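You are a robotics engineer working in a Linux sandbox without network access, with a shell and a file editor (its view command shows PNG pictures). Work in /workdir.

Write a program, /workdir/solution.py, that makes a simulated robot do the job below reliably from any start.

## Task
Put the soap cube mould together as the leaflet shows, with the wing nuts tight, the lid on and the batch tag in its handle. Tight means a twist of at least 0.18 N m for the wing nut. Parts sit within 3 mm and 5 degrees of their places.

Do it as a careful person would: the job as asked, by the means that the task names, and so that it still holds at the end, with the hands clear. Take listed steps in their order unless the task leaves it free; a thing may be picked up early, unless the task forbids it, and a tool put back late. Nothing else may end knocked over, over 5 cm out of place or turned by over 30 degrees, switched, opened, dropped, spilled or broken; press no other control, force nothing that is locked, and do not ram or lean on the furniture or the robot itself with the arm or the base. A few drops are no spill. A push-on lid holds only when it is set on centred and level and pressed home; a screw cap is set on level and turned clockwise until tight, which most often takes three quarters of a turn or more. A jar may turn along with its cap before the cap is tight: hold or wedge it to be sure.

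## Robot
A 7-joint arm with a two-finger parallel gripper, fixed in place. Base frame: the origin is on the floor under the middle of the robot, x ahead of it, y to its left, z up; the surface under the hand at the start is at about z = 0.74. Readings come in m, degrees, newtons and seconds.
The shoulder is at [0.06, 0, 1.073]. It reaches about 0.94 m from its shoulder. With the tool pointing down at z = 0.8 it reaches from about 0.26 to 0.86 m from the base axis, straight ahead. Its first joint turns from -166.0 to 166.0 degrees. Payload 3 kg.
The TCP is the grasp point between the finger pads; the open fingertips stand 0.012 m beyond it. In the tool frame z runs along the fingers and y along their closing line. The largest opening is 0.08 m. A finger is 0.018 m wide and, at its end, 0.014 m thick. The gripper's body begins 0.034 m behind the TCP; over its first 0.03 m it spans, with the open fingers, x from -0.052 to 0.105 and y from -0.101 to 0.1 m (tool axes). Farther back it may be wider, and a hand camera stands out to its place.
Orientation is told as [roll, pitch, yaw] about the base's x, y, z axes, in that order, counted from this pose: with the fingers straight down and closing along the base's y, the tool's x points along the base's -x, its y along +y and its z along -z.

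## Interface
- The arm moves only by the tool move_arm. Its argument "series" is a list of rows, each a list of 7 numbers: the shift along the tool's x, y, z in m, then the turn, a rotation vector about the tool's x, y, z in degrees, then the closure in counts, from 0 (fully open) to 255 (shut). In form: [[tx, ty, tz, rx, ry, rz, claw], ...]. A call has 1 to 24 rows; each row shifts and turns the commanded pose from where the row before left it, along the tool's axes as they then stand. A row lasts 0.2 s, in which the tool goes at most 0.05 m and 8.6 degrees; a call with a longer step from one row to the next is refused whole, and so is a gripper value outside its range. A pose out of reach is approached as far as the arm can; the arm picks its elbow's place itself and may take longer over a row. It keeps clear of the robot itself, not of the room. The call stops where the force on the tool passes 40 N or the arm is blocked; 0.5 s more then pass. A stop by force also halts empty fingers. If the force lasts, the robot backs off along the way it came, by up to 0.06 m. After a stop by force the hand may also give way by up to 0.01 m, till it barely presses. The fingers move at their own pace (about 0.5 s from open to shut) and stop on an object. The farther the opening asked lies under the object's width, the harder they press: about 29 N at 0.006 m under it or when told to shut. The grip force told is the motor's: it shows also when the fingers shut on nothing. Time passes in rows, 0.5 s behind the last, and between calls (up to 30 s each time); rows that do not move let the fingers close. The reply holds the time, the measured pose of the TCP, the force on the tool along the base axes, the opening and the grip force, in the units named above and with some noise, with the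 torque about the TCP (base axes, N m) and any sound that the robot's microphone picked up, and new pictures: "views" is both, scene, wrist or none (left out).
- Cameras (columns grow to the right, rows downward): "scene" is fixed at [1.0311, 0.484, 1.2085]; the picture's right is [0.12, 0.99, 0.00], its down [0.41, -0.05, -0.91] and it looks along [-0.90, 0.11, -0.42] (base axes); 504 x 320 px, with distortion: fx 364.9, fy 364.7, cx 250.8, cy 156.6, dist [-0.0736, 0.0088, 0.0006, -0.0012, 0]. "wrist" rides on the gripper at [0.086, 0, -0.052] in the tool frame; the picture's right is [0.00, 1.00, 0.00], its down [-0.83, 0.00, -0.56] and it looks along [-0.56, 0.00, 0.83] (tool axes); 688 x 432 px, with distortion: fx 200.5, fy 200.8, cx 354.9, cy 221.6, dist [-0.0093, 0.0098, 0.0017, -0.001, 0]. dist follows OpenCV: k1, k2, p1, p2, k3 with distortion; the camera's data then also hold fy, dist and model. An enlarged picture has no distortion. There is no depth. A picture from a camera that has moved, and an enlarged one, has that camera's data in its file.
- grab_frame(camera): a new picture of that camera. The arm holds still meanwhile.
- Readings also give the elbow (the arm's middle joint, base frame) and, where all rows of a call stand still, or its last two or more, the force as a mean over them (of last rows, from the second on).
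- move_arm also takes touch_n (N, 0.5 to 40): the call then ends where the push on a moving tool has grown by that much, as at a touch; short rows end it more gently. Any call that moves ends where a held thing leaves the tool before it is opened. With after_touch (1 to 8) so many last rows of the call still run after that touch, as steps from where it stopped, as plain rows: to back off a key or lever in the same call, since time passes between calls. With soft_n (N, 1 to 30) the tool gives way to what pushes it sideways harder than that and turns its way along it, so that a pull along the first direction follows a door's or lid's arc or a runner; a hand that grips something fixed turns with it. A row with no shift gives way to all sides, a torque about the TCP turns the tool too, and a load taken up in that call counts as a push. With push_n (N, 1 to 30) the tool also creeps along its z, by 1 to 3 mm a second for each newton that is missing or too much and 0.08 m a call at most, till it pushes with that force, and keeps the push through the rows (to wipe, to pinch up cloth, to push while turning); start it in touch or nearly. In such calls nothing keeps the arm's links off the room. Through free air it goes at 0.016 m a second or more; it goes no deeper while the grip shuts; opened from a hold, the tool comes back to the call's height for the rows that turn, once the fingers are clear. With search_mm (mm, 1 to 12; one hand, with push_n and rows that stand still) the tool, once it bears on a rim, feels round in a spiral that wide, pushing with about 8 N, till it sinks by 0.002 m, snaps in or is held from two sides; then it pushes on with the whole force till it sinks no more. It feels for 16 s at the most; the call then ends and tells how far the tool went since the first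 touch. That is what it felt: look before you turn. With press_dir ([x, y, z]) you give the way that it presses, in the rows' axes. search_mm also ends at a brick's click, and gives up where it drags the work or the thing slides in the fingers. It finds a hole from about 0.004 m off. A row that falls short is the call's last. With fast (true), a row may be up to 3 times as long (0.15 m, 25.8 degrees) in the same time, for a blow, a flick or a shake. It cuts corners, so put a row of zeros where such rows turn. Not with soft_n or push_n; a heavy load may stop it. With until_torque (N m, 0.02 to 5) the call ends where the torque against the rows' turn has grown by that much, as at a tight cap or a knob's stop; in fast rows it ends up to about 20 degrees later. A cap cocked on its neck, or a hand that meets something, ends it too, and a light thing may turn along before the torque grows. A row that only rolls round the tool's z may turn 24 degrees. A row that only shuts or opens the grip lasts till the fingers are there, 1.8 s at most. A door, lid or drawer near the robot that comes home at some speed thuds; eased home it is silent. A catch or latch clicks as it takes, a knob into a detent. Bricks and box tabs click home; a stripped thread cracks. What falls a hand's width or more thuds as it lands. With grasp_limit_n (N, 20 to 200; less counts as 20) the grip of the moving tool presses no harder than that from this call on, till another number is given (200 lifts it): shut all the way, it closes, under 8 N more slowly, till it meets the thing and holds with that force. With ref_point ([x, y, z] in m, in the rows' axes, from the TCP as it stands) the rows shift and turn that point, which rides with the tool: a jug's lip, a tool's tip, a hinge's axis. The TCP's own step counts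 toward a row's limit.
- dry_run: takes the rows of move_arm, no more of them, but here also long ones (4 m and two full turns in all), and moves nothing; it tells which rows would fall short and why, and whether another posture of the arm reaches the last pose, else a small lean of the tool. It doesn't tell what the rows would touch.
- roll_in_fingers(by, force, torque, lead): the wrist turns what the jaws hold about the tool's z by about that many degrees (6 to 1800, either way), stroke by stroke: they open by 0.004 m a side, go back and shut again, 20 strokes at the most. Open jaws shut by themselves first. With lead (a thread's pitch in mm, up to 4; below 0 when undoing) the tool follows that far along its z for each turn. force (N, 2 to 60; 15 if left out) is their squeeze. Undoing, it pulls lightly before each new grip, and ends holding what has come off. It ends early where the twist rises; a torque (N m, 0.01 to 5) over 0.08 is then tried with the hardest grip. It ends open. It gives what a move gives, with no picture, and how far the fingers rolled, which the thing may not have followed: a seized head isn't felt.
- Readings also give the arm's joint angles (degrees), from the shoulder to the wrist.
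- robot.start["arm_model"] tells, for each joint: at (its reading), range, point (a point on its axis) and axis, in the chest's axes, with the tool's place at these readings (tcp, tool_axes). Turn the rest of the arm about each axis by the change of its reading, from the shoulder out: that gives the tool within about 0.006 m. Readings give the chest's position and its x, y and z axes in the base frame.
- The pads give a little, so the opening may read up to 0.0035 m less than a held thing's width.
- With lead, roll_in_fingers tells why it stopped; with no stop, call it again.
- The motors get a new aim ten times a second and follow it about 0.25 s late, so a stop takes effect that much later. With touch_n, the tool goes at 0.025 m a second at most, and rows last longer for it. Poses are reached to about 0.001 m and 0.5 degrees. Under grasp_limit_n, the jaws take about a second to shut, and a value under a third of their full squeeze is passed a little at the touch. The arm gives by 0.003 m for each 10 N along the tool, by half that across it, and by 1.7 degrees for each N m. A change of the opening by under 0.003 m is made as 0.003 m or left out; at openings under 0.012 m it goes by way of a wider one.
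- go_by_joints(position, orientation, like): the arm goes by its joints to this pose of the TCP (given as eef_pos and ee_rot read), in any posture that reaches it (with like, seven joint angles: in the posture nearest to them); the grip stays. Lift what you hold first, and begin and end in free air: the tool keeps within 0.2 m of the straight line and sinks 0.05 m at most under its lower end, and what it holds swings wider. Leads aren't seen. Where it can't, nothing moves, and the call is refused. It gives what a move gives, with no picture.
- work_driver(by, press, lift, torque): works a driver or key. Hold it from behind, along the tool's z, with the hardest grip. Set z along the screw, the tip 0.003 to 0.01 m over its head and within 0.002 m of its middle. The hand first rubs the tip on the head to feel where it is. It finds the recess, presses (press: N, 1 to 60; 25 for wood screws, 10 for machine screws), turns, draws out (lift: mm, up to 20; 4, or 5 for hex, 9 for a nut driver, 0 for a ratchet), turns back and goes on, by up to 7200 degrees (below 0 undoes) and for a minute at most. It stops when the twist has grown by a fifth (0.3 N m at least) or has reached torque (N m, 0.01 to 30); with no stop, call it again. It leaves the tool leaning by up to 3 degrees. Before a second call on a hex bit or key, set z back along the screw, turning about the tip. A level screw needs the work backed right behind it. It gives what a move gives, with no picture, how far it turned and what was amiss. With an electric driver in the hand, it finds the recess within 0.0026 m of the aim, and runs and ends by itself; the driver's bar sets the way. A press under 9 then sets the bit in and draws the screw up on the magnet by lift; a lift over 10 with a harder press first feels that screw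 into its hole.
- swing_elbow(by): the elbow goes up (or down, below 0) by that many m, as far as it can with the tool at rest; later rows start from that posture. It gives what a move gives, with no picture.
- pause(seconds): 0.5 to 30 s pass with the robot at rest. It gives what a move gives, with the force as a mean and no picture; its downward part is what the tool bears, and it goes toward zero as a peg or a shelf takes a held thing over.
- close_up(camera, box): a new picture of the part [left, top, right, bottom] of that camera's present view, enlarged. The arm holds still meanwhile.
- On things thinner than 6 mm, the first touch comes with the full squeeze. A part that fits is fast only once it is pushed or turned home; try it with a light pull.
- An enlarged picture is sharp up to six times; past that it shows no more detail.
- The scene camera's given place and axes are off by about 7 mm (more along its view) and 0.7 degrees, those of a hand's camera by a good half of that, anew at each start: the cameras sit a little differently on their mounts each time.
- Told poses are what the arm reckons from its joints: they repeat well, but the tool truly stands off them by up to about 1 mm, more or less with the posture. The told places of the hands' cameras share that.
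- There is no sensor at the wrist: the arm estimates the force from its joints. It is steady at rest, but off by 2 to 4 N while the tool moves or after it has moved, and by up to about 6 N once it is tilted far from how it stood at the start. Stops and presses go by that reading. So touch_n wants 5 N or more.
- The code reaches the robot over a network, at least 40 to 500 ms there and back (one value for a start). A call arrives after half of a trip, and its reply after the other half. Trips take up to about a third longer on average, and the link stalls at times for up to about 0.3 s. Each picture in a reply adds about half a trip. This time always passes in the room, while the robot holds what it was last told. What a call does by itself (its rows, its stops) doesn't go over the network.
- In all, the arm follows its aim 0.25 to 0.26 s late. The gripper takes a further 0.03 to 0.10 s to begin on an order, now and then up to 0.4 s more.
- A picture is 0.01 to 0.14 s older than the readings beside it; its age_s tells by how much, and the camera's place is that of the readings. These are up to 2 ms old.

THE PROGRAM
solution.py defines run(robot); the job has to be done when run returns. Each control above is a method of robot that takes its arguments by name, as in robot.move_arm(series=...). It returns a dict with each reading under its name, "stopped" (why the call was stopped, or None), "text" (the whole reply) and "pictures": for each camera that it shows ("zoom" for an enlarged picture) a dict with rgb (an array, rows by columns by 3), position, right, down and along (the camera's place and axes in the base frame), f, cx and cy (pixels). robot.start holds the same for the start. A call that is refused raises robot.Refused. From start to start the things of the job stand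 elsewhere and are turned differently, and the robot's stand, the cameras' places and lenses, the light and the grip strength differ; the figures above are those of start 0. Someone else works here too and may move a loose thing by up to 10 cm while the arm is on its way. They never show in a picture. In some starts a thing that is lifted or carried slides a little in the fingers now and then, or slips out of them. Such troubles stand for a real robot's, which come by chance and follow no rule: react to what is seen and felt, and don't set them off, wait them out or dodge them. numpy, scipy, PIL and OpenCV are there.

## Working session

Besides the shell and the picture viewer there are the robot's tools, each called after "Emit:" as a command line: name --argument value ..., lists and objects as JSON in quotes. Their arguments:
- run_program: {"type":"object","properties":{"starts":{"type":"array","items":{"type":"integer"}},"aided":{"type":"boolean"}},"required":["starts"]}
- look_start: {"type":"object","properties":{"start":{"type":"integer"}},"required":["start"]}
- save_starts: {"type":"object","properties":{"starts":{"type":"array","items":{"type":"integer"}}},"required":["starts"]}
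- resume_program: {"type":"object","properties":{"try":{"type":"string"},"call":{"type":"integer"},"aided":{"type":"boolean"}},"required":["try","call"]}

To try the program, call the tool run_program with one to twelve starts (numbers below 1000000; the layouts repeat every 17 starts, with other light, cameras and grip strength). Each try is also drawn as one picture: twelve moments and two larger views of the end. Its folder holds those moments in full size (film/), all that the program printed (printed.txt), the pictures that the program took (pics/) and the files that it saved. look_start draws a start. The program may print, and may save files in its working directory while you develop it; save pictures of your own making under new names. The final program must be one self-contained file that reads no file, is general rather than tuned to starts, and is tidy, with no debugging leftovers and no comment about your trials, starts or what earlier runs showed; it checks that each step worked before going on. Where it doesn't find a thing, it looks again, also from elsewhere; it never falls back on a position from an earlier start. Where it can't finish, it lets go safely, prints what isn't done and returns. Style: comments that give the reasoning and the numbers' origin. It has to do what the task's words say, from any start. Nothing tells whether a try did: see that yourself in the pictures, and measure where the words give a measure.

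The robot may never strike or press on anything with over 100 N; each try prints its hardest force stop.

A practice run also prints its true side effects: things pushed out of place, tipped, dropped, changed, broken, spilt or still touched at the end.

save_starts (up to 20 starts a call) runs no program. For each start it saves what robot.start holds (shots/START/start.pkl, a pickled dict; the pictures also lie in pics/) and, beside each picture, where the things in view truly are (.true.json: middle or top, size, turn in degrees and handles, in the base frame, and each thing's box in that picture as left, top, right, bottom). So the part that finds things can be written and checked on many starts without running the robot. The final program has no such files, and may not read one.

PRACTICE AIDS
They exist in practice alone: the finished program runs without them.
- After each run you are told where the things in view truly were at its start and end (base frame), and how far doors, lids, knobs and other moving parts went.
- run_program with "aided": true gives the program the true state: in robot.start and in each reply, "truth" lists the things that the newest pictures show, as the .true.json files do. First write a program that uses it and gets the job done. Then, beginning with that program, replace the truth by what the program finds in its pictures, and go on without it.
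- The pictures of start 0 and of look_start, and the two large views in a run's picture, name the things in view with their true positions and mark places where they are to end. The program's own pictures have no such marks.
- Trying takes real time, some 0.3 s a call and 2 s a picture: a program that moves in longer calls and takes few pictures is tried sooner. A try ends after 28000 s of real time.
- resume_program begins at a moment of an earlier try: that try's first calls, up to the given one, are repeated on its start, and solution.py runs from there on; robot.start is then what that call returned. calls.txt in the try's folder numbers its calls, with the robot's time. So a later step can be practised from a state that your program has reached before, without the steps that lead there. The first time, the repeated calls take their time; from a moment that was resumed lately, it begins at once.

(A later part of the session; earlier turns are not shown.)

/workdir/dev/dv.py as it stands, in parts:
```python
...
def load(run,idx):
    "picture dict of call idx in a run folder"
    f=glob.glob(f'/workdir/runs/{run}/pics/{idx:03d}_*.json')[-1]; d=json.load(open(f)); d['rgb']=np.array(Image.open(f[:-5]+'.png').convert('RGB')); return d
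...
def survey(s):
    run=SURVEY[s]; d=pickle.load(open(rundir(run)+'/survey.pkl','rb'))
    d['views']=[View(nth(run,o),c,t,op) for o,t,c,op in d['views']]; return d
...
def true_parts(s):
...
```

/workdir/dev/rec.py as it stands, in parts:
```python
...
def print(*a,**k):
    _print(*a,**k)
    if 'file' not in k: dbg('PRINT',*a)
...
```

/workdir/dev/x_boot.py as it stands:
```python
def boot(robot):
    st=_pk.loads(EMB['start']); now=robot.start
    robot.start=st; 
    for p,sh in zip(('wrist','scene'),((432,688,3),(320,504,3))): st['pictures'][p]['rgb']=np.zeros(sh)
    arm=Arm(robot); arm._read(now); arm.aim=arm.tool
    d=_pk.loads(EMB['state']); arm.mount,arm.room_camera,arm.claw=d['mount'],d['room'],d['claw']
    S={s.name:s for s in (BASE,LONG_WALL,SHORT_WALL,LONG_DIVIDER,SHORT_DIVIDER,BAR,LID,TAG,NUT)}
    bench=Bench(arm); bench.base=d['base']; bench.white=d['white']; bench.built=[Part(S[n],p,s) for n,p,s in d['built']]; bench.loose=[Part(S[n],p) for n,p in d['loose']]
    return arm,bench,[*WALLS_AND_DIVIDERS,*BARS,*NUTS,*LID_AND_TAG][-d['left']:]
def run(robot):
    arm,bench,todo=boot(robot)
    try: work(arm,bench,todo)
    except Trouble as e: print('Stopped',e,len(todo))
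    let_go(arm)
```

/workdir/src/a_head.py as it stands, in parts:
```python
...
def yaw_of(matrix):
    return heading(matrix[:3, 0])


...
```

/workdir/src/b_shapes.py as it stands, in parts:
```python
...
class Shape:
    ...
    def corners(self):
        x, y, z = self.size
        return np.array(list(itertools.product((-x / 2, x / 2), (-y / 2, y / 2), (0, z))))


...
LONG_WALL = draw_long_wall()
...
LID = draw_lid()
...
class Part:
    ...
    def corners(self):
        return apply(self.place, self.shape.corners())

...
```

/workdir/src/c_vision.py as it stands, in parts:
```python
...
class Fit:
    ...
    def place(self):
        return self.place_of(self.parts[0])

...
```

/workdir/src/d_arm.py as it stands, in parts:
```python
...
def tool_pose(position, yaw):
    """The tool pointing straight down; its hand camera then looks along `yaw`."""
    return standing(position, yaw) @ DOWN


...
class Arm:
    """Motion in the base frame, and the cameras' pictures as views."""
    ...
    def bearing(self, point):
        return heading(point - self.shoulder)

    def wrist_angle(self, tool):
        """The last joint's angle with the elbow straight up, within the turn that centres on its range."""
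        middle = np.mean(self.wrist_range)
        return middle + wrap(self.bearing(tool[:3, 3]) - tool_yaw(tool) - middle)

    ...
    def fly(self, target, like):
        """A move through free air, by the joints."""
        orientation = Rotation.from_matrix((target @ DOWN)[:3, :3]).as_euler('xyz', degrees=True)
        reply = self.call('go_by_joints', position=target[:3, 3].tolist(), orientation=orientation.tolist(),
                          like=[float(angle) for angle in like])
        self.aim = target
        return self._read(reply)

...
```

```bash
cd /workdir && cat src/i_nuts.py src/z_run.py; cat dev/dv.py; cat dev/resume.py; cat dev/build.py
```

```text
# ----------------------------------------------------------------------------------------- wing nuts

WING_SPAN, WING_WIDEST, HUB_WIDTH = 0.033, 14.4 * MM, 16.6 * MM  # the span, its height over the foot; the hub
PITCH = 1.25 * MM  # of an M8 thread
FINGER_END, FINGER_SIDE = 12.3 * MM, 9.3 * MM  # from the TCP
HAND_BODY = draw_hand(0).points[draw_hand(0).points[:, 2] < -0.03]


class NutFitter:
    """Stands the wing nuts up, starts them on their studs, and runs them down."""
    STROKE = 210       # degrees: half a turn, and the 30 that the open fingers need to reach the wings
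    STROKE_START = -170  # the last joint's angle at the start of a stroke; it ends 80 degrees from its other stop
    PLAY = 0.009       # m by which the jaws are wider than a nut that they come down on
    TWIST = 0.35       # N m: the 0.18 asked for, and the 0.15 by which the reading can be off

    def __init__(self, arm, bench):
        self.arm, self.bench = arm, bench
        self.started = None  # the seat whose stud has a nut that isn't tight yet

    # Taking a nut

    def fits_there(self, tool, width, nut):
        """The hand's body stays over the racks, which stand 12 mm on the mat, or hangs beyond the table's edge."""
        body, around = apply(tool, HAND_BODY), self.bench.around(nut)
        low = body[body[:, 2] < self.bench.mat[2, 3] + 0.014]
        return (not self.bench.ground.under(low, 0.012).any() and hand_gap(tool, width + self.PLAY, around) > 1.5 * MM
                and Part(WRIST, tool).gap_to(around) > 0 and self.arm.reaches(tool))

    def upright_grasp(self, nut, place, grasp):
        """The tool's pose for taking a nut that stands at this place; None if the hand has no room."""
        tools = (upright(place) @ way @ grasp for way in BOTH_WAYS)
        return max((tool for tool in tools if self.fits_there(tool, WING_SPAN, nut)), key=self.arm.wrist_room, default=None)

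    def leaning_grasps(self, nut):
        """Ways to take a nut with the hand leaning one way and to set it down leaning the other way.

        Each is a cost, the tool's pose, the width between the pads, and the turn that rights the nut.
        """
        # The jaws close level: on the wings' tips, or on the hub where one wing stands high.
        slopes = np.degrees(np.arcsin(np.abs(nut.place[2, :2])))
        for across, (width, height) in enumerate(((WING_SPAN, WING_WIDEST), (HUB_WIDTH, 6 * MM))):
            if slopes[across] > max(27, slopes.min()):
                continue
            touched = apply(nut.place, (0, 0, height) + np.outer((-0.5, 0.5), np.eye(3)[across]) * width)
            deepest = shift(z=touched[:, 2].min() - 5 * MM - touched[:, 2].mean())
            for side, pitch, back, end in itertools.product((90, -90), range(0, 50, 5), range(-45, 50, 5), (0, 180)):
                frame = standing(touched.mean(axis=0), heading(nut.place[:3, across]) + side)
                tilt = np.degrees(np.arctan2(frame[:3, 0] @ nut.place[:3, 2], nut.place[2, 2]))
                # Let go at under 50 degrees, a nut falls onto its foot; 25 leaves room for error.
                left = abs(tilt - pitch - back)
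                cost = 10 * max(left - 25, 0) + 0.7 * min(left, 25) + pitch + 0.6 * abs(back) + 10 * across
                # The fingers' lowest corner goes deepest; 3 mm over it the pads' middle is beside that corner.
                slope = np.tan(np.radians(max(pitch, 1)))
                beside = (min(3 * MM / slope, 2 * FINGER_SIDE) - 3 * MM * slope) / 2
                tool = frame @ deepest @ shift(beside) @ turn('y', pitch) @ shift(-FINGER_SIDE, 0, FINGER_END) @ turn('z', end) @ DOWN
                yield cost, tool, width, turn('z', yaw_of(frame)) @ turn('y', -pitch - back) @ inv(frame)

    def plan_move(self, nut, grasp):
        """How to bring a nut onto its foot on a bare spot, where this grasp has room however it turns as it settles.

        Returns the tool's poses for taking it and for setting it down, the width that it grips, and the spot.
        """
        bench = self.bench
        nearest = sorted(bench.ground.bare, key=lambda spot: np.linalg.norm(spot - nut.place[:3, 3]))[::3]
        roomy = (spot for spot in nearest
                 if all(self.upright_grasp(nut, standing(spot, yaw), grasp) is not None for yaw in range(0, 180, 30)))
        spots, blocked = list(itertools.islice(roomy, 12)), []
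        for _, taking, width, righting in sorted(self.leaning_grasps(nut), key=lambda entry: entry[0]):
            if any(np.allclose(taking, tool) for tool in blocked):
                continue
            if not self.fits_there(taking, width, nut):
                blocked.append(taking)
                continue
            lowest = min(apply(righting @ nut.place, NUT_HULL)[:, 2].min(),
                         apply(righting @ taking, [(side * FINGER_SIDE, 0, FINGER_END) for side in (-1, 1)])[:, 2].min())
            for spot, swing in itertools.product(spots, (0, 30, -30, 60, -60, 90, -90, 135, -135, 180)):
                setting = standing(spot - (0, 0, lowest), swing) @ righting @ taking
                if self.fits_there(setting, width, nut):
                    dbg('  move nut', width, 'tilt', tilt_of(nut.place), 'leans', tilt_of(taking @ DOWN), tilt_of(setting @ DOWN), 'left', tilt_of(righting @ nut.place), 'swing', swing, spot * 1e3)
                    return taking, setting, width, spot
        return None

    def grip(self, nut, tool, width):
        """Comes down on a nut until the fingers are there or meet the ground, and lifts it."""
        arm = self.arm
        arm.travel(raised(tool, 0.05), tool)
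        arm.jaws(0.06)
        level = standing(apply(nut.place, NUT_MIDDLE[:3, 3]), 0)
        slide = Freedom([nut], (0.002, 0.002, 0, 0, 0, 3), (0.004, 0.004, 0, 0, 0, 8), level)
        fit = Fit([arm.look(level[:3, 3] + 0.03 * np.r_[np.eye(3), -np.eye(3)])], [slide], self.bench.around(nut))
        dbg('  over nut', mmdeg(slide.step), fit.support)
        if fit.support < 0.5:
            raise Trouble('a wing nut is not where it was')
        tool = slide.motion @ tool
        arm.jaws(width + self.PLAY)
        if arm.move(raised(tool, 0.025)):
            raise Trouble('the hand met something over a wing nut')
        if not arm.move(raised(tool, 0.005), speed=0.025, touch_n=6):
            arm.move(tool, speed=0.006, touch_n=6)
        dbg('  at nut', mmdeg(to_step(inv(tool) @ arm.tool)), arm.force)
        arm.grip(width + self.PLAY)
        self.bench.loose.remove(nut)
        arm.move(raised(arm.aim, 0.025), speed=0.04)
        dbg('  lifted', arm.opening * 1e3, arm.force)
        if arm.opening < 0.008:
            raise Trouble('the fingers missed the wing nut')

    def move(self, nut, taking, setting, width, spot):
        arm = self.arm
        self.grip(nut, taking, width)
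        arm.travel(raised(setting, 0.02), setting)
        if not arm.move(raised(setting, 0.004), speed=0.025, touch_n=6):
            arm.move(raised(setting, -0.003), speed=0.006, touch_n=5)
        dbg('  set down', mmdeg(to_step(inv(setting) @ arm.tool)), arm.force)
        arm.release()
        arm.move(raised(arm.aim, 0.03), speed=0.06)
        nut = self.bench.measure_nut(spot)
        if nut is None:
            raise Trouble('a wing nut is not where it was set down')
        self.bench.loose.append(nut)

    def take(self, grasp):
        """Lifts a nut that stands on its foot with this grasp; if there is none, one is first set down that way."""
        bench = self.bench
        if not any(part.shape is NUT for part in bench.loose):
            bench.survey(with_nuts=True)
        for _ in range(6):
            nuts = sorted((part for part in bench.loose if part.shape is NUT), key=lambda nut: tilt_of(nut.place))
            for nut in nuts:
                tool = self.upright_grasp(nut, nut.place, grasp) if tilt_of(nut.place) < 5 else None
                if tool is not None:
                    return self.grip(nut, tool, WING_SPAN)
            plans = ((nut, self.plan_move(nut, grasp)) for nut in nuts)
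            nut, plan = next(((nut, plan) for nut, plan in plans if plan), (None, None))
            if nut is None:
                raise Trouble('the hand finds no room at a wing nut' if nuts else 'no wing nut was found')
            self.move(nut, *plan)
        raise Trouble('a wing nut would not stand')

    # On the stud

    def plan_start(self, stud):
        """The grasp on the wings' tips, and the yaws through which it can turn the nut on this stud.

        At the end of its reach the hand has to lean outward, which leaves less of a turn.
        """
        yaws = self.arm.bearing(stud[:3, 3]) - np.arange(self.STROKE_START, 100, 6)
        for pitch in (0, 8, 12, 16, 20):
            # The tips lie 5 mm deep on the pads.
            grasp = shift(z=WING_WIDEST) @ turn('y', -pitch) @ shift(z=FINGER_END - 5 * MM) @ DOWN
            reached = [yaw for yaw in yaws if self.arm.reaches(standing(stud[:3, 3], yaw) @ shift(z=0.008) @ grasp)]
            if len(reached) > 16:
                return turn('z', -90) @ grasp, reached[0] + 90, reached[-1] + 90
        raise Trouble('a stud is out of reach')

    def start(self, seat):
        """Sets a nut on its stud and turns it in the grip till the thread has taken."""
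        arm, bench = self.arm, self.bench
        grasp, first, last = self.plan_start(bench.base @ seat.place)
        dbg('===== nut', seat.place[:2, 3], 'pitch', tilt_of(grasp @ DOWN), 'yaws', first, last, 't', arm.reply['t'])
        self.take(grasp)
        in_hand = inv(grasp)

        def tool_over(base, height, yaw):
            return standing(apply(base @ seat.place, (0, 0, height)), yaw) @ inv(in_hand)

        arm.travel(tool_over(bench.base, seat.entry + 0.008, first))
        base, in_hand = bench.see_in_hand(NUT, in_hand)
        dbg('  in hand', mmdeg(to_step(grasp @ in_hand)))
        arm.move(tool_over(base, seat.entry + 0.002, first), speed=0.04, rest=1)
        arm.move(tool_over(base, seat.entry - 0.005, first), speed=0.006, touch_n=6)
        dbg('  on stud', mmdeg(to_step(inv(standing((base @ seat.place)[:3, 3], first)) @ arm.tool @ in_hand)), arm.force)
        height = (inv(base @ seat.place) @ arm.tool @ in_hand)[2, 3]
        lead = PITCH * (first - last) / 360
        arm.move(tool_over(base, height - 0.0005, first))
        arm.follow([tool_over(base, height - 0.0005 - lead * part, first + part * (last - first))
                    for part in np.linspace(0, 1, round((first - last) / 7))[1:]], rest=1)
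        dbg('  turned ', mmdeg(to_step(inv(standing((base @ seat.place)[:3, 3], last)) @ arm.tool @ in_hand)), arm.force, arm.torque)
        dbg('  pull', arm.move(raised(arm.aim, 0.002), rest=2), mmdeg(to_step(inv(standing((base @ seat.place)[:3, 3], last)) @ arm.tool @ in_hand)), arm.force, arm.move(raised(arm.aim, -0.0015), rest=1))
        arm.release()
        arm.move(arm.within_reach(raised(arm.aim, 0.03)), speed=0.08)

    def run_down(self, stud, wings, height):
        """Drives the nut with the open fingers astride its hub, as with a key. True once it takes the full twist."""
        arm = self.arm
        bearing = arm.bearing(stud)

        def tool(height, yaw, lean):
            """The tool leans about the height at which it meets the wings."""
            frame = standing(stud + (0, 0, WING_WIDEST), bearing) @ turn('y', -lean)
            return frame @ standing((0, 0, height - WING_WIDEST), yaw - bearing) @ DOWN

        # Down, the fingers end over the seated hub; up, they clear the wings of a nut that has just taken.
        down, up = HUB_HEIGHT * MM + FINGER_END, 0.046
        lean = next((lean for lean in range(15) if arm.reaches(tool(down, bearing, lean))), 15)
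        last = bearing - self.STROKE_START - self.STROKE
        yaw = last + 50 + (wings - last - 50) % 180
        arm.travel(tool(up, yaw, lean))
        arm.jaws(HUB_WIDTH + 0.0034)
        tight, free_strokes = False, (height - 1.5 * MM) / (PITCH / 2)
        for stroke in range(16):
            if arm.move(tool(down, yaw, lean), speed=0.025, touch_n=8):
                break
            # A stop takes effect 0.25 s late, so the strokes that may meet the bar go slowly.
            if arm.roll(yaw - last, pace=23.5 if stroke < free_strokes else 4, until_torque=self.TWIST):
                # A stop at speed can be a jolt: the twist is tried again slowly, from clear of the wings.
                arm.roll(-10)
                dbg('  free', arm.torque, tool_yaw(arm.tool))
                tight = bool(arm.roll(36, pace=1.5, until_torque=self.TWIST))
                dbg('  tight', tight, 'stroke', stroke, 'lean', lean, arm.torque, arm.force, tool_yaw(arm.tool), arm.opening * 1e3)
                break
            yaw = last + self.STROKE
            arm.move(tool(down, last + 5, lean), tool(up, last + 5, lean))
            arm.roll(5 - self.STROKE, rest=1)
        arm.move(arm.aim @ turn('z', -8), arm.aim @ turn('z', -8) @ shift(z=-0.03))
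        return tight

    def put_in(self, seat):
        bench = self.bench
        if self.started is not seat:
            self.start(seat)
            self.started = seat
        tight = False
        for _ in range(5):
            stud = (bench.base @ seat.place)[:3, 3]
            nut = bench.measure_nut(stud + NUT_MIDDLE[:3, 3], stud[2] + np.array([0, 0.004, 0.008]))
            if nut is None or np.linalg.norm(nut.place[:2, 3] - stud[:2]) > 0.008:
                self.started = None
                raise Trouble('a wing nut has come off its stud')
            # The camera puts a seated nut 0.8 mm high.
            height = nut.place[2, 3] - stud[2] - 0.8 * MM
            if tight and height < MM:
                bench.built.append(Part(NUT, standing(seat.place[:3, 3], yaw_of(inv(bench.base) @ nut.place)), seat.place))
                return
            tight = self.run_down(np.r_[nut.place[:2, 3], stud[2]], yaw_of(nut.place), height)
        raise Trouble('a wing nut would not come tight')


# ------------------------------------------------------------------------------------------- the job

def let_go(arm):
    """Puts what the hand holds back where it came from, and takes the hand up."""
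    if arm.load is not None:
        taken_at, _ = arm.load
        if arm.opening > 0.5 * MM:
            with contextlib.suppress(Trouble):
                arm.travel(arm.within_reach(raised(taken_at, 0.025)), taken_at)
                arm.move(raised(taken_at, -0.003), speed=0.02, touch_n=8)
        arm.release()
    arm.rise()


def work(arm, bench, todo):
    builder, nut_fitter = Builder(arm, bench), NutFitter(arm, bench)
    failures = 0
    while todo:
        seat = todo[0]
        dbg(save_state(arm, bench, todo))
        try:
            if seat.shape is LONG_WALL:
                builder.make_room()
            (nut_fitter if seat.shape is NUT else builder).put_in(seat)
        except Trouble as trouble:
            failures += 1
            if failures > 3:
                raise
            print(f'{trouble}; looking again')
            let_go(arm)
            bench.survey(with_nuts=seat.shape is NUT)
        else:
            failures = 0
            todo.pop(0)


def run(robot):
    arm = Arm(robot)
    bench = Bench(arm)
    todo = [*WALLS_AND_DIVIDERS, *BARS, *NUTS, *LID_AND_TAG]
    try:
        bench.find_base()
        bench.calibrate()
        bench.survey()
        work(arm, bench, todo)
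    except Trouble as trouble:
        print(f'Stopped: {trouble}. Not done: {", ".join(seat.shape.name for seat in todo)}.')
    with contextlib.suppress(Trouble):
        let_go(arm)
import sys,pickle,glob,json,time,os
for f in sorted(glob.glob('/workdir/src/*.py')): exec(compile(open(f).read(),f,'exec'))
from PIL import Image, ImageDraw
np.set_printoptions(precision=2,suppress=True,linewidth=170)
MT=pose((.086,-.0016,-.0518),Rotation.from_matrix(np.array([[0,1,0],[-.827,0,-.5622],[-.5622,0,.827]]).T).as_matrix())
def overlay(view,things,others=(),scale=2,crop=False,hand=False,gain=1.):
    im=cv2.resize(np.clip(view.rgb*gain,0,255).astype(np.uint8),None,fx=scale,fy=scale,interpolation=cv2.INTER_CUBIC)
    if hand and len(view.hand):
        u,v=np.meshgrid(np.arange(0,view.extent[0],4),np.arange(0,view.extent[1],4)); uv=np.c_[u.ravel(),v.ravel()]
        P=apply(view.camera,np.c_[(uv-view.centre)/view.focal,np.ones(len(uv))])
        for q in uv[view.hidden(P,view.hand)]: cv2.circle(im,tuple(int(a) for a in (q+.5)*scale),1,(255,0,255),-1)
    e=Edges(view,things,others,.001) if things else None
    if e is not None and len(e.points):
        g,w=e.match(np.zeros(len(e.points)),np.hypot(1,.4*MM/e.pixel_size))
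        for p,n,ww in zip(e.pixels,e.normals,w):
            t=np.array([n[1],-n[0]])*2.5/scale; a=((p-t+.5)*scale-.5)*16; b=((p+t+.5)*scale-.5)*16
            cv2.line(im,tuple(int(x) for x in a),tuple(int(x) for x in b),(0,255,0) if ww>.5 else (255,255,0) if ww>.15 else (255,0,0),1,cv2.LINE_AA,4)
        if crop:
            lo=np.maximum((e.pixels.min(0)-15)*scale,0).astype(int); hi=((e.pixels.max(0)+15)*scale).astype(int); im=im[lo[1]:hi[1],lo[0]:hi[0]]
    return im
def sheet(ims,out='/workdir/m1.png',width=1500,labels=None):
    x=y=h=0; pos=[]
    for i in ims:
        if x+i.shape[1]>width and x>0: x=0;y+=h+3;h=0
        pos.append((x,y)); x+=i.shape[1]+3; h=max(h,i.shape[0])
    W=Image.new('RGB',(max(p[0]+i.shape[1] for p,i in zip(pos,ims)),y+h)); d=ImageDraw.Draw(W)
    for k,(p,i) in enumerate(zip(pos,ims)):
        W.paste(Image.fromarray(np.ascontiguousarray(i).astype(np.uint8)),p)
        if labels: d.text((p[0]+2,p[1]+2),str(labels[k]),fill=(255,255,0))
    W.save(out)
def mmdeg(step): return np.array(step)*[1e3,1e3,1e3,1,1,1]
def dbg(*a): print(*a)
def load(run,idx):
    "picture dict of call idx in a run folder"
    f=glob.glob(f'/workdir/runs/{run}/pics/{idx:03d}_*.json')[-1]; d=json.load(open(f)); d['rgb']=np.array(Image.open(f[:-5]+'.png').convert('RGB')); return d
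def zooms(run): return [int(os.path.basename(f)[:3]) for f in sorted(glob.glob(f'/workdir/runs/{run}/pics/*_zoom.json'))]
def pics(run): return [int(os.path.basename(f)[:3]) for f in sorted(glob.glob(f'/workdir/runs/{run}/pics/*.json'))]
SHN={s.name:s for s in (BASE,LONG_WALL,SHORT_WALL,LONG_DIVIDER,SHORT_DIVIDER,BAR,LID,TAG,NUT)}
def rundir(run): return sorted(glob.glob(f'/workdir/runs/{run}*'))[0]
def nth(run,k):
    f=sorted(glob.glob(rundir(run)+'/pics/*_zoom.json'),key=lambda f:int(os.path.basename(f).split('_')[0]))[k]; d=json.load(open(f)); d['rgb']=np.array(Image.open(f[:-5]+'.png').convert('RGB')); return d
def fits(run): return pickle.load(open(rundir(run)+'/fits.pkl','rb'))
def refit(run,k):
    "views, freedoms, others of a recorded fit"
    f=fits(run)[k]; P=[Part(SHN[n],p) for n,p in f['parts']]; V=[View(nth(run,o),c,t,op) for o,c,t,op in f['views']]
    return V,[Freedom([P[i] for i in idx],sp,se,pv,None if v is None else V[v]) for idx,sp,se,pv,v,_ in f['freedoms']],[Part(SHN[n],p) for n,p in f['others']]
def show_fit(fit,scale=1.5,gain=1.2,crop=False):
    return [overlay(v,[Part(p.shape,fit.place_of(p,v)) for p in fit.parts],fit.others,scale=scale,gain=gain,crop=crop) for v in fit.views]
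SURVEY={s:(f'013_start{s}' if s in (1,2,5,6,7) else f'014_start{s}') for s in range(17)}
def survey(s):
    run=SURVEY[s]; d=pickle.load(open(rundir(run)+'/survey.pkl','rb'))
    d['views']=[View(nth(run,o),c,t,op) for o,t,c,op in d['views']]; return d
SH={'long mould wall':LONG_WALL,'short mould wall':SHORT_WALL,'long divider':LONG_DIVIDER,'short divider':SHORT_DIVIDER,'clamp bar':BAR,'mould lid':LID,'batch tag':TAG,'wing nut':NUT}
def true_parts(s):
    th={}
    for t in survey_truth(s): th[(t['name'],tuple(t['centre']))]=t
    for c in ('scene','wrist'):
        for t in json.load(open(f'/workdir/shots/{s}/pics/000_{c}.true.json'))['things']: th[(t['name'],tuple(t['centre']))]=t
    out=[]
    for t in th.values():
        if t['name'] in SH:
            sh=SH[t['name']]; p=Part(sh,standing(np.array(t['centre'])-(0,0,sh.size[2]/2),t['yaw']-(90 if sh is BAR else 0))); p.t=t
            if not any(q.shape is sh and distance(q.place,p.place)<.003 for q in out): out.append(p)
    return out
def survey_truth(s): return pickle.load(open(rundir(SURVEY[s])+'/survey.pkl','rb'))['truth']
class _R: pass
def restore(run,call):
    "arm, bench (as saved at that call) and the call log"
    d=rundir(run); L=pickle.load(open(d+'/rec.pkl','rb')); r=_R(); r.start=L[0][2]
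    for p,sh in zip(('wrist','scene'),((432,688,3),(320,504,3))): r.start['pictures'][p]['rgb']=np.zeros(sh)
    arm=Arm(r); s=pickle.loads(pickle.load(open(d+'/states.pkl','rb'))[call]); arm.mount,arm.room_camera=s['mount'],s['room']
    bench=Bench(arm); bench.base=s['base']; bench.white=s['white']; bench.built=[Part(SHN[n],p,q) for n,p,q in s['built']]; bench.loose=[Part(SHN[n],p) for n,p in s['loose']]
    return arm,bench,L
def views_of(run,arm,L,a,b,camera='wrist'):
    out=[]; w=.08
    for i,(n,k,r) in enumerate(L[:b+1]):
        w=r.get('gripper_width',w)
        if i>=a and n=='close_up' and k['camera']==camera:
            p=nth(run,r['pictures']['zoom']['ordinal'])
            if camera=='wrist': t=told_camera(p)@inv(arm.told_mount); out.append(View(p,t@arm.mount,t,w))
            else: out.append(View(p,arm.room_camera))
    return out
"""resume.py RUN CALL [extra.py] : builds a solution that goes on from a saved state (CALL must be a key of states.pkl; without CALL lists them)"""
import sys,glob,pickle,subprocess
d=sorted(glob.glob(f'/workdir/runs/{sys.argv[1]}*'))[0]; S=pickle.load(open(d+'/states.pkl','rb'))
if len(sys.argv)<3: print({k:pickle.loads(v)['left'] for k,v in S.items()}); sys.exit()
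pickle.dump(pickle.load(open(d+'/rec.pkl','rb'))[0][2],open('/tmp/st.pkl','wb'))
subprocess.run(['python3','/workdir/dev/build.py','start=/tmp/st.pkl',f'state={d}/states.pkl:{sys.argv[2]}','/workdir/dev/x_boot.py',*sys.argv[3:]])
"""build.py [extra.py] [--embed name=file.pkl] : dev build (with recorder); build.py --final : clean build"""
import sys,glob,re,base64,zlib,pickle
src=''.join(open(f).read() for f in sorted(glob.glob('/workdir/src/*.py')))
if '--final' in sys.argv:
    out=[l for l in src.split('\n') if not l.strip().startswith('dbg(')]
    src='\n'.join(out).rstrip('\n')+'\n'
else:
    src+='\nimport base64 as _b64, zlib as _zl\nEMB={}\n'
    for f in sys.argv[1:]:
        if '=' in f:
            n,p=f.split('=')
            if ':' in p: p,k=p.split(':'); raw=pickle.load(open(p,'rb'))[int(k)]
            else: raw=open(p,'rb').read()
            src+=f"EMB[{n!r}]=_zl.decompress(_b64.b64decode({base64.b64encode(zlib.compress(raw)).decode()!r}))\n"
        else: src+='\n'+open(f).read()
    src+=open('/workdir/dev/rec.py').read()
compile(src,'solution.py','exec'); open('/workdir/solution.py','w').write(src)
```

```bash
cd /workdir && cat dev/rec.py dev/x_boot.py dev/log.py; ls runs | tail -12; ls runs/024_start19; cat runs/024_start19/printed.txt | tail -20
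```

```text
# ---- development recorder (not part of the final program)
import pickle as _pk, traceback as _tb, time as _tm
class Recorder:
    def __init__(s,robot):
        s.r=robot; s.Refused=robot.Refused; s.start=robot.start; s.log=[('start',{},s._strip(robot.start))]; s.n=0; s.fits=[]
    def _strip(s,rep):
        d=dict(rep); d['pictures']={k:{a:b for a,b in p.items() if a!='rgb'} for k,p in rep.get('pictures',{}).items()}; return d
    def __getattr__(s,name):
        def f(**k):
            try: rep=getattr(s.r,name)(**k)
            except s.r.Refused as e:
                s.log.append((name,k,{'refused':str(e)})); raise
            for p in rep.get('pictures',{}).values(): p['ordinal']=s.n; s.n+=1
            s.log.append((name,k,s._strip(rep))); return rep
        return f
    def save(s): _pk.dump(s.log,open('rec.pkl','wb')); _pk.dump(s.fits,open('fits.pkl','wb'))
_REC=None
def dbg(*a):
    np.set_printoptions(precision=2,suppress=True,linewidth=200)
    if a and a[0] is _QUIET: return
    with open('dbg.txt','a') as f: print(f'[{len(_REC.log)-1}|{len(_REC.fits)-1}]',*[round(float(x),2) if isinstance(x,(float,np.floating)) else x for x in a],file=f)
_print=print
def print(*a,**k):
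    _print(*a,**k)
    if 'file' not in k: dbg('PRINT',*a)
def mmdeg(step): return np.array(step)*[1e3,1e3,1e3,1,1,1]
_vi=View.__init__
def _v(self,picture,camera,tool=None,opening=0.): _vi(self,picture,camera,tool,opening); self.ordinal=picture.get('ordinal'); self._o=opening; self._t=tool
View.__init__=_v
_fi=Fit.__init__
def _f(self,views,freedoms,others=()):
    _fi(self,views,freedoms,others)
    nm=lambda L:[(t.shape.name,t.place.copy()) for t in L]
    _REC.fits.append(dict(parts=nm(self.parts),views=[(v.ordinal,v.camera.copy(),v._t,v._o) for v in views],others=nm(others),support=self.support,call=len(_REC.log)-1,
        freedoms=[([self.parts.index(p) for p in f.parts],f.spread,f.search,f.pivot,None if f.view is None else views.index(f.view),f.step) for f in freedoms]))
Fit.__init__=_f
_inner=run
def run(robot):
    global _REC
    _REC=Recorder(robot); t0=_tm.time()
    try: _inner(_REC)
    except Exception: print(_tb.format_exc()[-700:])
    finally: _REC.save(); print('real s',round(_tm.time()-t0),'cpu',round(_tm.process_time()))
def save_state(arm,bench,todo):
    _STATES[len(_REC.log)-1]=_pk.dumps(dict(mount=arm.mount,room=arm.room_camera,base=bench.base,white=bench.white,built=[(p.shape.name,p.place,p.seat) for p in bench.built],loose=[(p.shape.name,p.place) for p in bench.loose],left=len(todo),claw=arm.claw))
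    _pk.dump(_STATES,open('states.pkl','wb')); return _QUIET
_STATES={}; _QUIET=object()
def boot(robot):
    st=_pk.loads(EMB['start']); now=robot.start
    robot.start=st; 
    for p,sh in zip(('wrist','scene'),((432,688,3),(320,504,3))): st['pictures'][p]['rgb']=np.zeros(sh)
    arm=Arm(robot); arm._read(now); arm.aim=arm.tool
    d=_pk.loads(EMB['state']); arm.mount,arm.room_camera,arm.claw=d['mount'],d['room'],d['claw']
    S={s.name:s for s in (BASE,LONG_WALL,SHORT_WALL,LONG_DIVIDER,SHORT_DIVIDER,BAR,LID,TAG,NUT)}
    bench=Bench(arm); bench.base=d['base']; bench.white=d['white']; bench.built=[Part(S[n],p,s) for n,p,s in d['built']]; bench.loose=[Part(S[n],p) for n,p in d['loose']]
    return arm,bench,[*WALLS_AND_DIVIDERS,*BARS,*NUTS,*LID_AND_TAG][-d['left']:]
def run(robot):
    arm,bench,todo=boot(robot)
    try: work(arm,bench,todo)
    except Trouble as e: print('Stopped',e,len(todo))
    let_go(arm)
"""log.py run a b : calls a..b of a run"""
import pickle,sys,glob,numpy as np
np.set_printoptions(precision=1,suppress=True,linewidth=200)
L=pickle.load(open(sorted(glob.glob(f'/workdir/runs/{sys.argv[1]}*'))[0]+'/rec.pkl','rb'))
for i in range(int(sys.argv[2]),min(len(L),int(sys.argv[3])+1)):
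    n,k,r=L[i]; s=''
    if 'series' in k: a=np.array(k['series']); s=f"{len(a)} rows sum {a[:,:3].sum(0)*1e3} {a[:,3:6].sum(0)} claw {a[-1,6]:.0f}"
    o={a:b for a,b in k.items() if a not in('series','like','position','orientation','box')}
    if 'eef_pos' in r: print(i,n,s,o,'->',r['t'],np.array(r['eef_pos'])*1e3,r['ee_rot'],'F',r['wrist_force'],r['wrist_torque'],'w',round(r['gripper_width']*1e3,1),'j7',r['joint angles'][6],[l[:130] for l in r['text'].split('\n')[1:] if not l.startswith(('eef','ee_','wrist_','grip','joint','elbow','chest','stops so'))] or '')
    else: print(i,n,o,r.get('refused',''))
020_start14
020_start3
021_start0
021_start14
021_start16
021_start3
022_start0
023_start0
024_start19
024_start23
024_start26
024_start29
calls.txt
dbg.txt
film
film.png
fits.pkl
pics
printed.txt
rec.pkl
solution.py
states.pkl
the batch tag would not go in; looking again
real s 2344 cpu 220
```

View /workdir/start0/pics/000_scene.png

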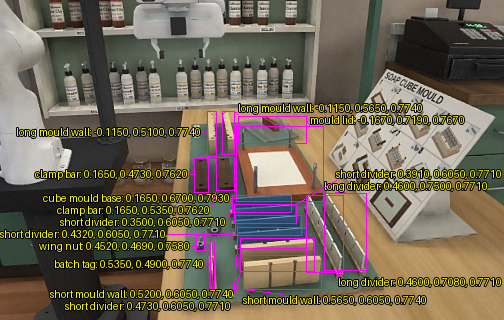

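```bash
cd /workdir && tail -12 runs/024_start29/dbg.txt | cut -c1-260; python3 - <<'E'
import pickle,numpy as np
np.set_printoptions(precision=1,suppress=True,linewidth=200)
L=pickle.load(open('runs/024_start29/rec.pkl','rb'))
last=None
for i,(n,k,r) in enumerate(L):
    if 'refused' in r: print(i,n,np.array(k['position'])*1e3,np.array(k['orientation']),np.array(k['like']),r['refused'][:200],'from',np.array(last['eef_pos'])*1e3,last['joint angles'])
    if 'eef_pos' in r: last=r
print(L[0][2]['arm_model']['range'])
E
```

```text
[77|40] ===== long wall grasp 0 0 0 yaw 4 way 0.0 t 145.6
[78|40] PRINT go_by_joints was refused: it found no way there; nothing moved; looking again
[96|63] survey 6 views, missing ['wing nut']
[96|63] ===== long wall grasp 0 0 0 yaw 4 way 0.0 t 173.2
[97|63] PRINT go_by_joints was refused: it found no way there; nothing moved; looking again
[112|97] survey 5 views, missing ['wing nut']
[112|97] ===== long wall grasp 0 0 0 yaw 4 way 0.0 t 211.3
[113|97] PRINT go_by_joints was refused: it found no way there; nothing moved; looking again
[131|125] survey 6 views, missing ['wing nut']
[131|125] ===== long wall grasp 0 0 0 yaw 4 way 0.0 t 256.9
[132|125] PRINT Stopped: go_by_joints was refused: it found no way there; nothing moved. Not done: long wall, short wall, short wall, long divider, long divider, short divider, short divider, short divider, short divider, clamp bar, clamp bar, wing nut, wing n
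[132|125] PRINT real s 290 cpu 71
78 go_by_joints [-150.8  419.5  950. ] [0.  0.  4.3] [116.7  25.    0.  105.    0.   50.  112.4] it found no way there; nothing moved from [215.1 689.4 950.4] [77.2, 34.6, 0.2, 86.7, -0.2, 58.6, 77.5]
97 go_by_joints [-150.7  419.6  950. ] [ 0.  -0.   4.2] [116.7  25.    0.  105.    0.   50.  112.4] it found no way there; nothing moved from [ 589.3  503.1 1027.1] [51.7, 56.1, -10.8, 37.4, -5.2, 101.1, -45.5]
113 go_by_joints [-150.6  419.7  950. ] [ 0.  -0.   4.3] [116.7  25.    0.  105.    0.   50.  112.4] it found no way there; nothing moved from [ 525.1  555.6 1027.3] [56.8, 56.0, -8.3, 37.1, -5.4, 102.9, -39.4]
132 go_by_joints [-150.3  419.6  950. ] [ 0.  -0.   4.2] [116.6  25.    0.  105.    0.   50.  112.4] it found no way there; nothing moved from [ 589.7  503.1 1027.2] [51.6, 56.4, -10.6, 36.9, -5.4, 101.4, -45.6]
[[-164.0, 164.0], [-99.0, 99.0], [-164.0, 164.0], [6.0, 174.0], [-164.0, 164.0], [-33.0, 179.0], [-209.0, 119.0]]
```

```bash
cd /workdir && cat > dev/x_t1.py <<'E'
def run(robot):
    arm,bench,todo=boot(robot)
    home=arm.tool; hj=arm.joints
    for pos,yaw in (((-.1508,.4195,.95),4.3),((-.1508,.4195,.95),7),((-.1508,.4195,.95),10),((-.1508,.4195,.95),20),((-.1508,.4195,.95),184),((.06,.47,.95),-22),((.06,.47,.95),-19),((.06,.47,.95),-26),((.06,.47,.95),293),((.06,.47,.95),289),((-.25,.42,.95),90),((-.3,.42,.95),90),((-.25,.6,.95),90),((-.3,.6,.95),90)):
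        t=tool_pose(pos,yaw); like=[arm.bearing(t[:3,3]),25,0,105,0,50,arm.wrist_angle(t)]
        try: arm.fly(t,like); print(pos,yaw,'ok',arm.joints); arm.fly(home,hj)
        except Trouble as e: print(pos,yaw,round(like[6]),'refused')
E
python3 dev/resume.py 024_start29 77 dev/x_t1.py
```

```text
(no output)
```

Emit:
resume_program --try "024_start29" --call 77

```text
start 29: the program ran to its end; ended at 207 s after 20 calls; force stops 0; side effects: none; picture: runs/025_start29/film.png
truly, at the start (base frame, m): cube mould base middle [0.215, 0.62, 0.793], turned 0.0 degrees; long mould wall middle [-0.065, 0.515, 0.774], turned 0.0 degrees; short mould wall middle [0.57, 0.555, 0.774], turned -90.0 degrees; long divider middle [0.51, 0.7, 0.771], turned 0.0 degrees; clamp bar middle [0.215, 0.485, 0.762], turned 90.0 degrees; long mould wall middle [-0.151, 0.42, 0.774], turned 4.0 degrees; short mould wall middle [0.615, 0.555, 0.774], turned 90.0 degrees; long divider middle [0.51, 0.658, 0.771], turned 0.0 degrees; clamp bar middle [0.215, 0.423, 0.762], turned 90.0 degrees; short divider middle [0.4, 0.555, 0.771], turned 90.0 degrees; short divider middle [0.441, 0.555, 0.771], turned 90.0 degrees; short divider middle [0.482, 0.555, 0.771], turned 90.0 degrees; short divider middle [0.523, 0.555, 0.771], turned 90.0 degrees; mould lid middle [-0.097, 0.665, 0.767], turned -158.0 degrees; batch tag middle [0.585, 0.44, 0.774], turned 0.0 degrees; wing nut middle [0.355, 0.405, 0.758], turned -128.0 degrees
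truly, at the end (base frame, m): cube mould base middle [0.215, 0.62, 0.793], turned 0.0 degrees; long mould wall middle [0.215, 0.69, 0.794], turned 0.0 degrees; short mould wall middle [0.57, 0.555, 0.774], turned -90.0 degrees; long divider middle [0.51, 0.7, 0.771], turned 0.0 degrees; clamp bar middle [0.215, 0.423, 0.772], turned 90.0 degrees; long mould wall middle [-0.151, 0.42, 0.774], turned 4.0 degrees; short mould wall middle [0.615, 0.555, 0.774], turned 90.0 degrees; long divider middle [0.51, 0.658, 0.771], turned 0.0 degrees; clamp bar middle [0.215, 0.423, 0.762], turned 90.0 degrees; short divider middle [0.4, 0.555, 0.771], turned 90.0 degrees; short divider middle [0.441, 0.555, 0.771], turned 90.0 degrees; short divider middle [0.482, 0.555, 0.771], turned 90.0 degrees; short divider middle [0.523, 0.555, 0.771], turned 90.0 degrees; mould lid middle [-0.097, 0.665, 0.767], turned -158.0 degrees; batch tag middle [0.585, 0.44, 0.774], turned 0.0 degrees; wing nut middle [0.355, 0.405, 0.758], turned -128.0 degrees
(-0.1508, 0.4195, 0.95) 4.3 112 refused
(-0.1508, 0.4195, 0.95) 7 110 refused
(-0.1508, 0.4195, 0.95) 10 107 refused
(-0.1508, 0.4195, 0.95) 20 97 refused
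(-0.1508, 0.4195, 0.95) 184 ok [105.2  -2.9  11.5 142.    0.8  40.7 -68.1]
(0.06, 0.47, 0.95) -22 ok [ 61.6  -3.1  28.4 141.8   2.7  40.9 110.1]
(0.06, 0.47, 0.95) -19 ok [ 62.8  -3.   27.2 141.7   2.2  40.8 107.4]
(0.06, 0.47, 0.95) -26 ok [ 68.8  -2.9  21.3 141.7   1.6  41.  114.7]
(0.06, 0.47, 0.95) 293 ok [  87.9   -2.7    2.1  141.6    0.1   41.3 -202.9]
(0.06, 0.47, 0.95) 289 ok [  86.1   -2.7    3.9  141.8    0.2   40.7 -198.9]
(-0.25, 0.42, 0.95) 90 36 refused
(-0.3, 0.42, 0.95) 90 41 refused
(-0.25, 0.6, 0.95) 90 27 refused
(-0.3, 0.6, 0.95) 90 31 refused
real s 33 cpu 0
```

```bash
cd /workdir && python3 - <<'E'
exec(open('dev/dv.py').read())
for s in range(17):
    d=survey(s); P=true_parts(s)
    print(s,'base',d['base'][:2,3]*1e3,round(yaw_of(d['base'])),[(p.shape.name[:4],*(p.place[:2,3]*1e3).round().astype(int).tolist(),round(yaw_of(p.place)),'minx',round(p.corners()[:,0].min()*1e3)) for p in P if p.shape in (LONG_WALL,LID)])
E
```

```text
0 base [165.57 669.46] 0 [('long', -115, 565, 0, 'minx', -253), ('long', -115, 510, 180, 'minx', -253), ('lid', -167, 719, 18, 'minx', -291)]
1 base [159.74 621.87] 0 [('long', -158, 519, -3, 'minx', -296), ('long', -97, 415, -8, 'minx', -235), ('lid', -130, 685, -8, 'minx', -245)]
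2 base [184.71 721.17] -1 [('long', -98, 623, -1, 'minx', -236), ('long', -143, 581, 1, 'minx', -281), ('lid', -99, 748, -1, 'minx', -205)]
3 base [115.55 678.13] -1 [('long', -166, 579, -1, 'minx', -304), ('long', -210, 469, 171, 'minx', -348), ('lid', -188, 718, -179, 'minx', -294)]
4 base [117.29 615.88] -1 [('long', -164, 516, -1, 'minx', -302), ('long', -260, 462, 176, 'minx', -398), ('lid', -259, 663, 10, 'minx', -376)]
5 base [143.15 618.6 ] 1 [('long', -189, 524, 0, 'minx', -327), ('long', -135, 454, -179, 'minx', -273), ('lid', -143, 634, 1, 'minx', -249)]
6 base [164.77 719.58] 0 [('long', -212, 617, 171, 'minx', -350), ('long', -82, 550, -5, 'minx', -220), ('lid', -118, 748, 176, 'minx', -228)]
7 base [144.74 728.56] -2 [('long', -139, 635, -2, 'minx', -277), ('long', -141, 580, 178, 'minx', -279), ('lid', -180, 781, -94, 'minx', -267)]
8 base [100.04 705.57] 0 [('long', -180, 600, 0, 'minx', -318), ('long', -137, 505, -179, 'minx', -275), ('lid', -182, 752, 90, 'minx', -262)]
9 base [411.86 599.54] -45 [('long', 139, 724, -45, 'minx', 34), ('long', 100, 685, 135, 'minx', -5), ('lid', 237, 827, -47, 'minx', 107)]
10 base [154.28 720.97] 0 [('long', -125, 615, 0, 'minx', -263), ('long', -161, 526, 24, 'minx', -291), ('lid', -187, 769, 107, 'minx', -294)]
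11 base [200.83 615.08] 0 [('long', -79, 507, 0, 'minx', -217), ('long', -79, 452, -180, 'minx', -217), ('lid', -112, 677, -92, 'minx', -196)]
12 base [215.72 620.3 ] 0 [('long', -65, 515, 0, 'minx', -203), ('long', -151, 420, 4, 'minx', -289), ('lid', -97, 665, -158, 'minx', -224)]
13 base [164.76 720.01] 0 [('long', -115, 615, 0, 'minx', -253), ('long', -190, 533, 12, 'minx', -327), ('lid', -134, 735, -9, 'minx', -250)]
14 base [165.47 719.82] 0 [('long', -115, 615, 0, 'minx', -253), ('long', -115, 560, 180, 'minx', -253), ('lid', -190, 776, 131, 'minx', -319)]
15 base [106.46 629.84] 0 [('long', -270, 539, -177, 'minx', -408), ('long', -173, 470, 180, 'minx', -311), ('lid', -245, 724, -48, 'minx', -374)]
16 base [214.4  670.08] 0 [('long', -151, 554, -3, 'minx', -289), ('long', -149, 477, -10, 'minx', -287), ('lid', -140, 731, -53, 'minx', -267)]
```

View /workdir/runs/024_start19/film.png

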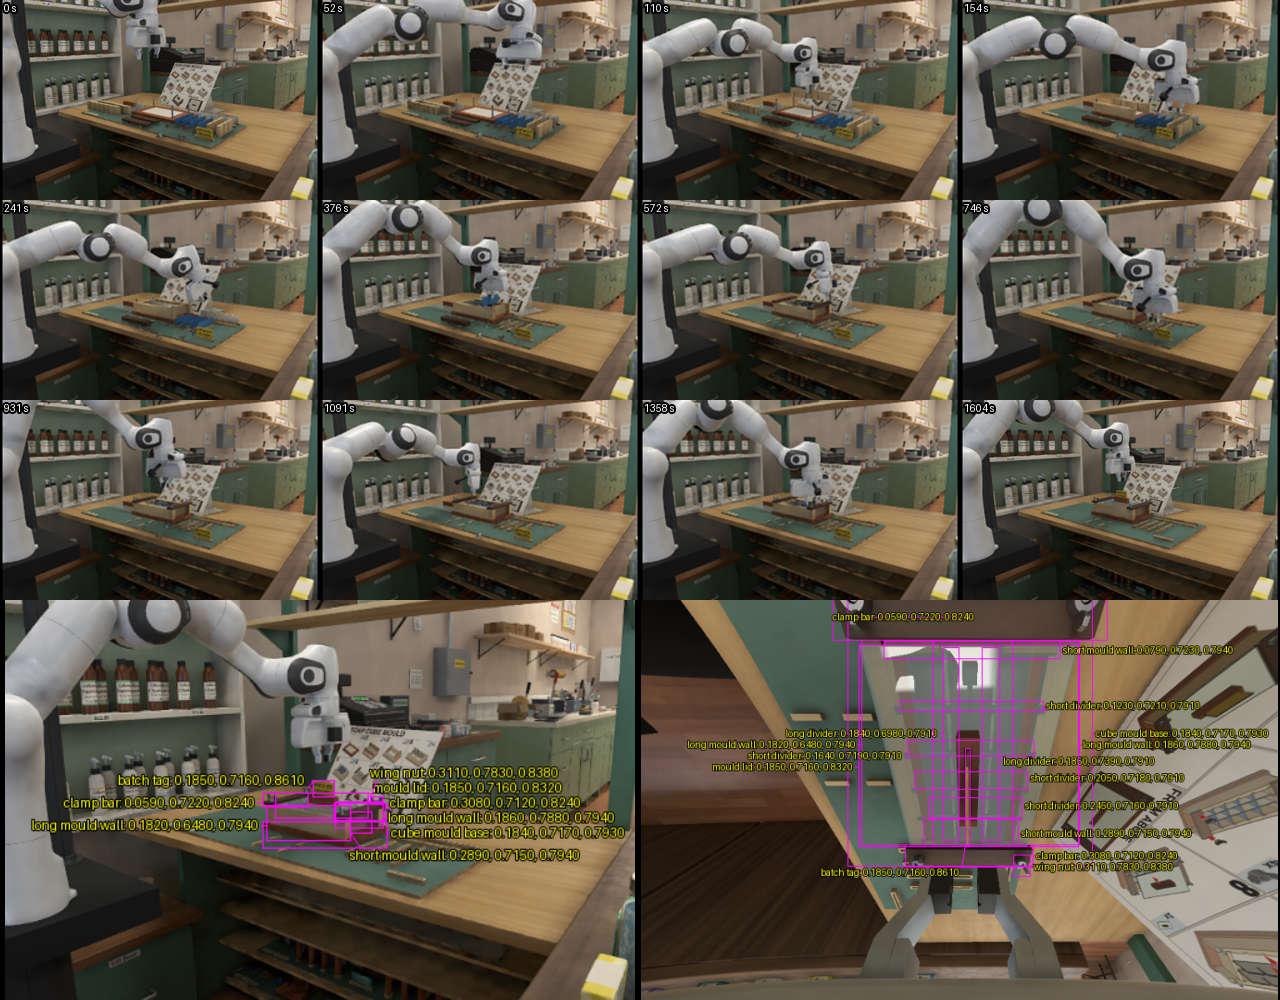

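```bash
cd /workdir
grep -h -E "free|tight|pull|===== nut" runs/024_start{19,23,26}/dbg.txt | cut -c1-190
```

```text
[353|115] ===== nut [0.12 0.07] pitch 8.0 yaws 212.3 116.3 t 451.8
[424|216]   pull None [ 0.97  0.44  8.03  0.08 -0.17  0.02] [-3.8  0.5 -4.4] None
[491|240]   free [-0.27 -0.21 -0.17] -158.5
[492|240]   tight True stroke 12 lean 5 [-0.2  -0.37  0.16] [-1.5  0.5 -1.5] -175.1 18.0
[500|264] ===== nut [-0.12 -0.07] pitch 0.0 yaws 350.27 86.27 t 728.9
[522|267]   pull None [ 0.07  0.44  7.45  0.16 -0.01 -0.22] [-0.2  2.6 -6.3] None
[580|291]   free [ 0.08  0.17 -0.03] 154.3
[581|291]   tight True stroke 10 lean 0 [-0.17 -0.12  0.29] [-0.2  1.1 -0.2] 139.8 19.2
[589|315] ===== nut [-0.12  0.07] pitch 0.0 yaws 349.86 85.86 t 918.9
[637|343]   pull None [ 0.3  -0.12  6.52 -0.25  0.19 -0.37] [ 2.4  0.5 -3.7] None
[695|367]   free [-0.26  0.3   0.06] 151.4
[696|367]   tight True stroke 10 lean 0 [ 0.05  0.25 -0.16] [ 1.3  0.  -0.9] 137.5 20.1
[704|391] ===== nut [ 0.12 -0.07] pitch 0.0 yaws 329.08 65.08 t 1145.0
[752|419]   pull None [ 0.38  0.33  6.45  0.07 -0.12 -0.  ] [ 1.4 -0.8 -5.5] None
[812|443]   free [ 0.06 -0.01  0.15] 125.4
[813|443]   tight True stroke 10 lean 0 [-0.07  0.16 -0.05] [ 2.2  1.4 -0.1] 108.3 20.1
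[341|109] ===== nut [0.12 0.07] pitch 8.0 yaws 213.74 117.74 t 462.5
[412|210]   pull None [ 0.53  0.99  7.05  0.47 -0.03 -0.22] [-2.2 -0.9 -1.2] None
[483|234]   free [-0.22 -0.06  0.  ] -170.4
[484|234]   tight True stroke 12 lean 5 [-0.02 -0.15  0.41] [1.  1.9 0.3] 178.1 18.2
[492|258] ===== nut [-0.12 -0.07] pitch 0.0 yaws 351.65 87.65 t 777.0
[514|261]   pull None [ 0.08  0.33  6.96  0.28 -0.1  -0.2 ] [-0.8  2.  -4.7] None
[574|285]   free [ 0.04 -0.18 -0.05] 163.2
[575|285]   tight True stroke 10 lean 0 [ 0.01 -0.29  0.33] [-1.6  1.  -0.3] 147.0 17.9
[583|309] ===== nut [-0.12  0.07] pitch 0.0 yaws 351.35 87.35 t 983.5
[605|312]   pull None [-0.09  0.63  6.95 -0.11  0.01  0.17] [ 0.9  0.6 -4.1] None
[652|336]   free [ 0.11 -0.23 -0.2 ] -179.7
[653|336]   tight True stroke 8 lean 0 [0.11 0.07 0.14] [1.5 2.  0.1] 165.7 19.8
[661|360] ===== nut [ 0.12 -0.07] pitch 0.0 yaws 330.51 66.51 t 1144.9
[709|388]   pull None [-0.48  1.4   6.87  0.08  0.35 -0.42] [-2.7  0.  -2.6] None
[769|412]   free [ 0.06 -0.08  0.08] 125.5
[770|412]   tight True stroke 10 lean 0 [-0.22  0.    0.61] [0.4 2.7 0.4] 111.4 20.5
[431|149] ===== nut [0.12 0.07] pitch 0.0 yaws 308.77 44.77 t 561.0
[500|250]   pull None [-0.5   0.93  6.77  0.27  0.2  -0.08] [-1.1 -2.3 -2.6] None
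[560|274]   free [-0.11  0.03  0.14] 106.6
[561|274]   tight True stroke 10 lean 0 [-0.08 -0.14  0.53] [ 0.1  1.1 -0.1] 90.9 18.2
[569|298] ===== nut [-0.12 -0.07] pitch 0.0 yaws 331.51 67.51 t 847.9
[617|326]   pull None [-0.72  0.34  6.92  0.17  0.08  0.01] [-1.3 -2.  -3.7] None
[677|350]   free [0.17 0.04 0.05] 140.0
[678|350]   tight True stroke 10 lean 0 [-0.17 -0.02  0.28] [0.  0.6 0.7] 118.7 19.5
[686|374] ===== nut [-0.12  0.07] pitch 0.0 yaws 326.84 62.84 t 1100.3
[708|377]   pull None [-0.28  0.44  6.68  0.05  0.16 -0.13] [-1.6 -6.1 -1.3] None
[768|401]   free [ 0.07 -0.11  0.05] 131.3
[769|401]   tight True stroke 10 lean 0 [0.09 0.07 0.11] [ 0.6  0.3 -0.7] 116.8 29.7
[777|425] ===== nut [ 0.12 -0.07] pitch 0.0 yaws 309.93 45.93 t 1301.4
[828|476] ===== nut [ 0.12 -0.07] pitch 0.0 yaws 309.93 45.93 t 1394.5
[851|502] ===== nut [ 0.12 -0.07] pitch 0.0 yaws 309.93 45.93 t 1435.7
[877|528] ===== nut [ 0.12 -0.07] pitch 0.0 yaws 309.93 45.93 t 1478.2
```

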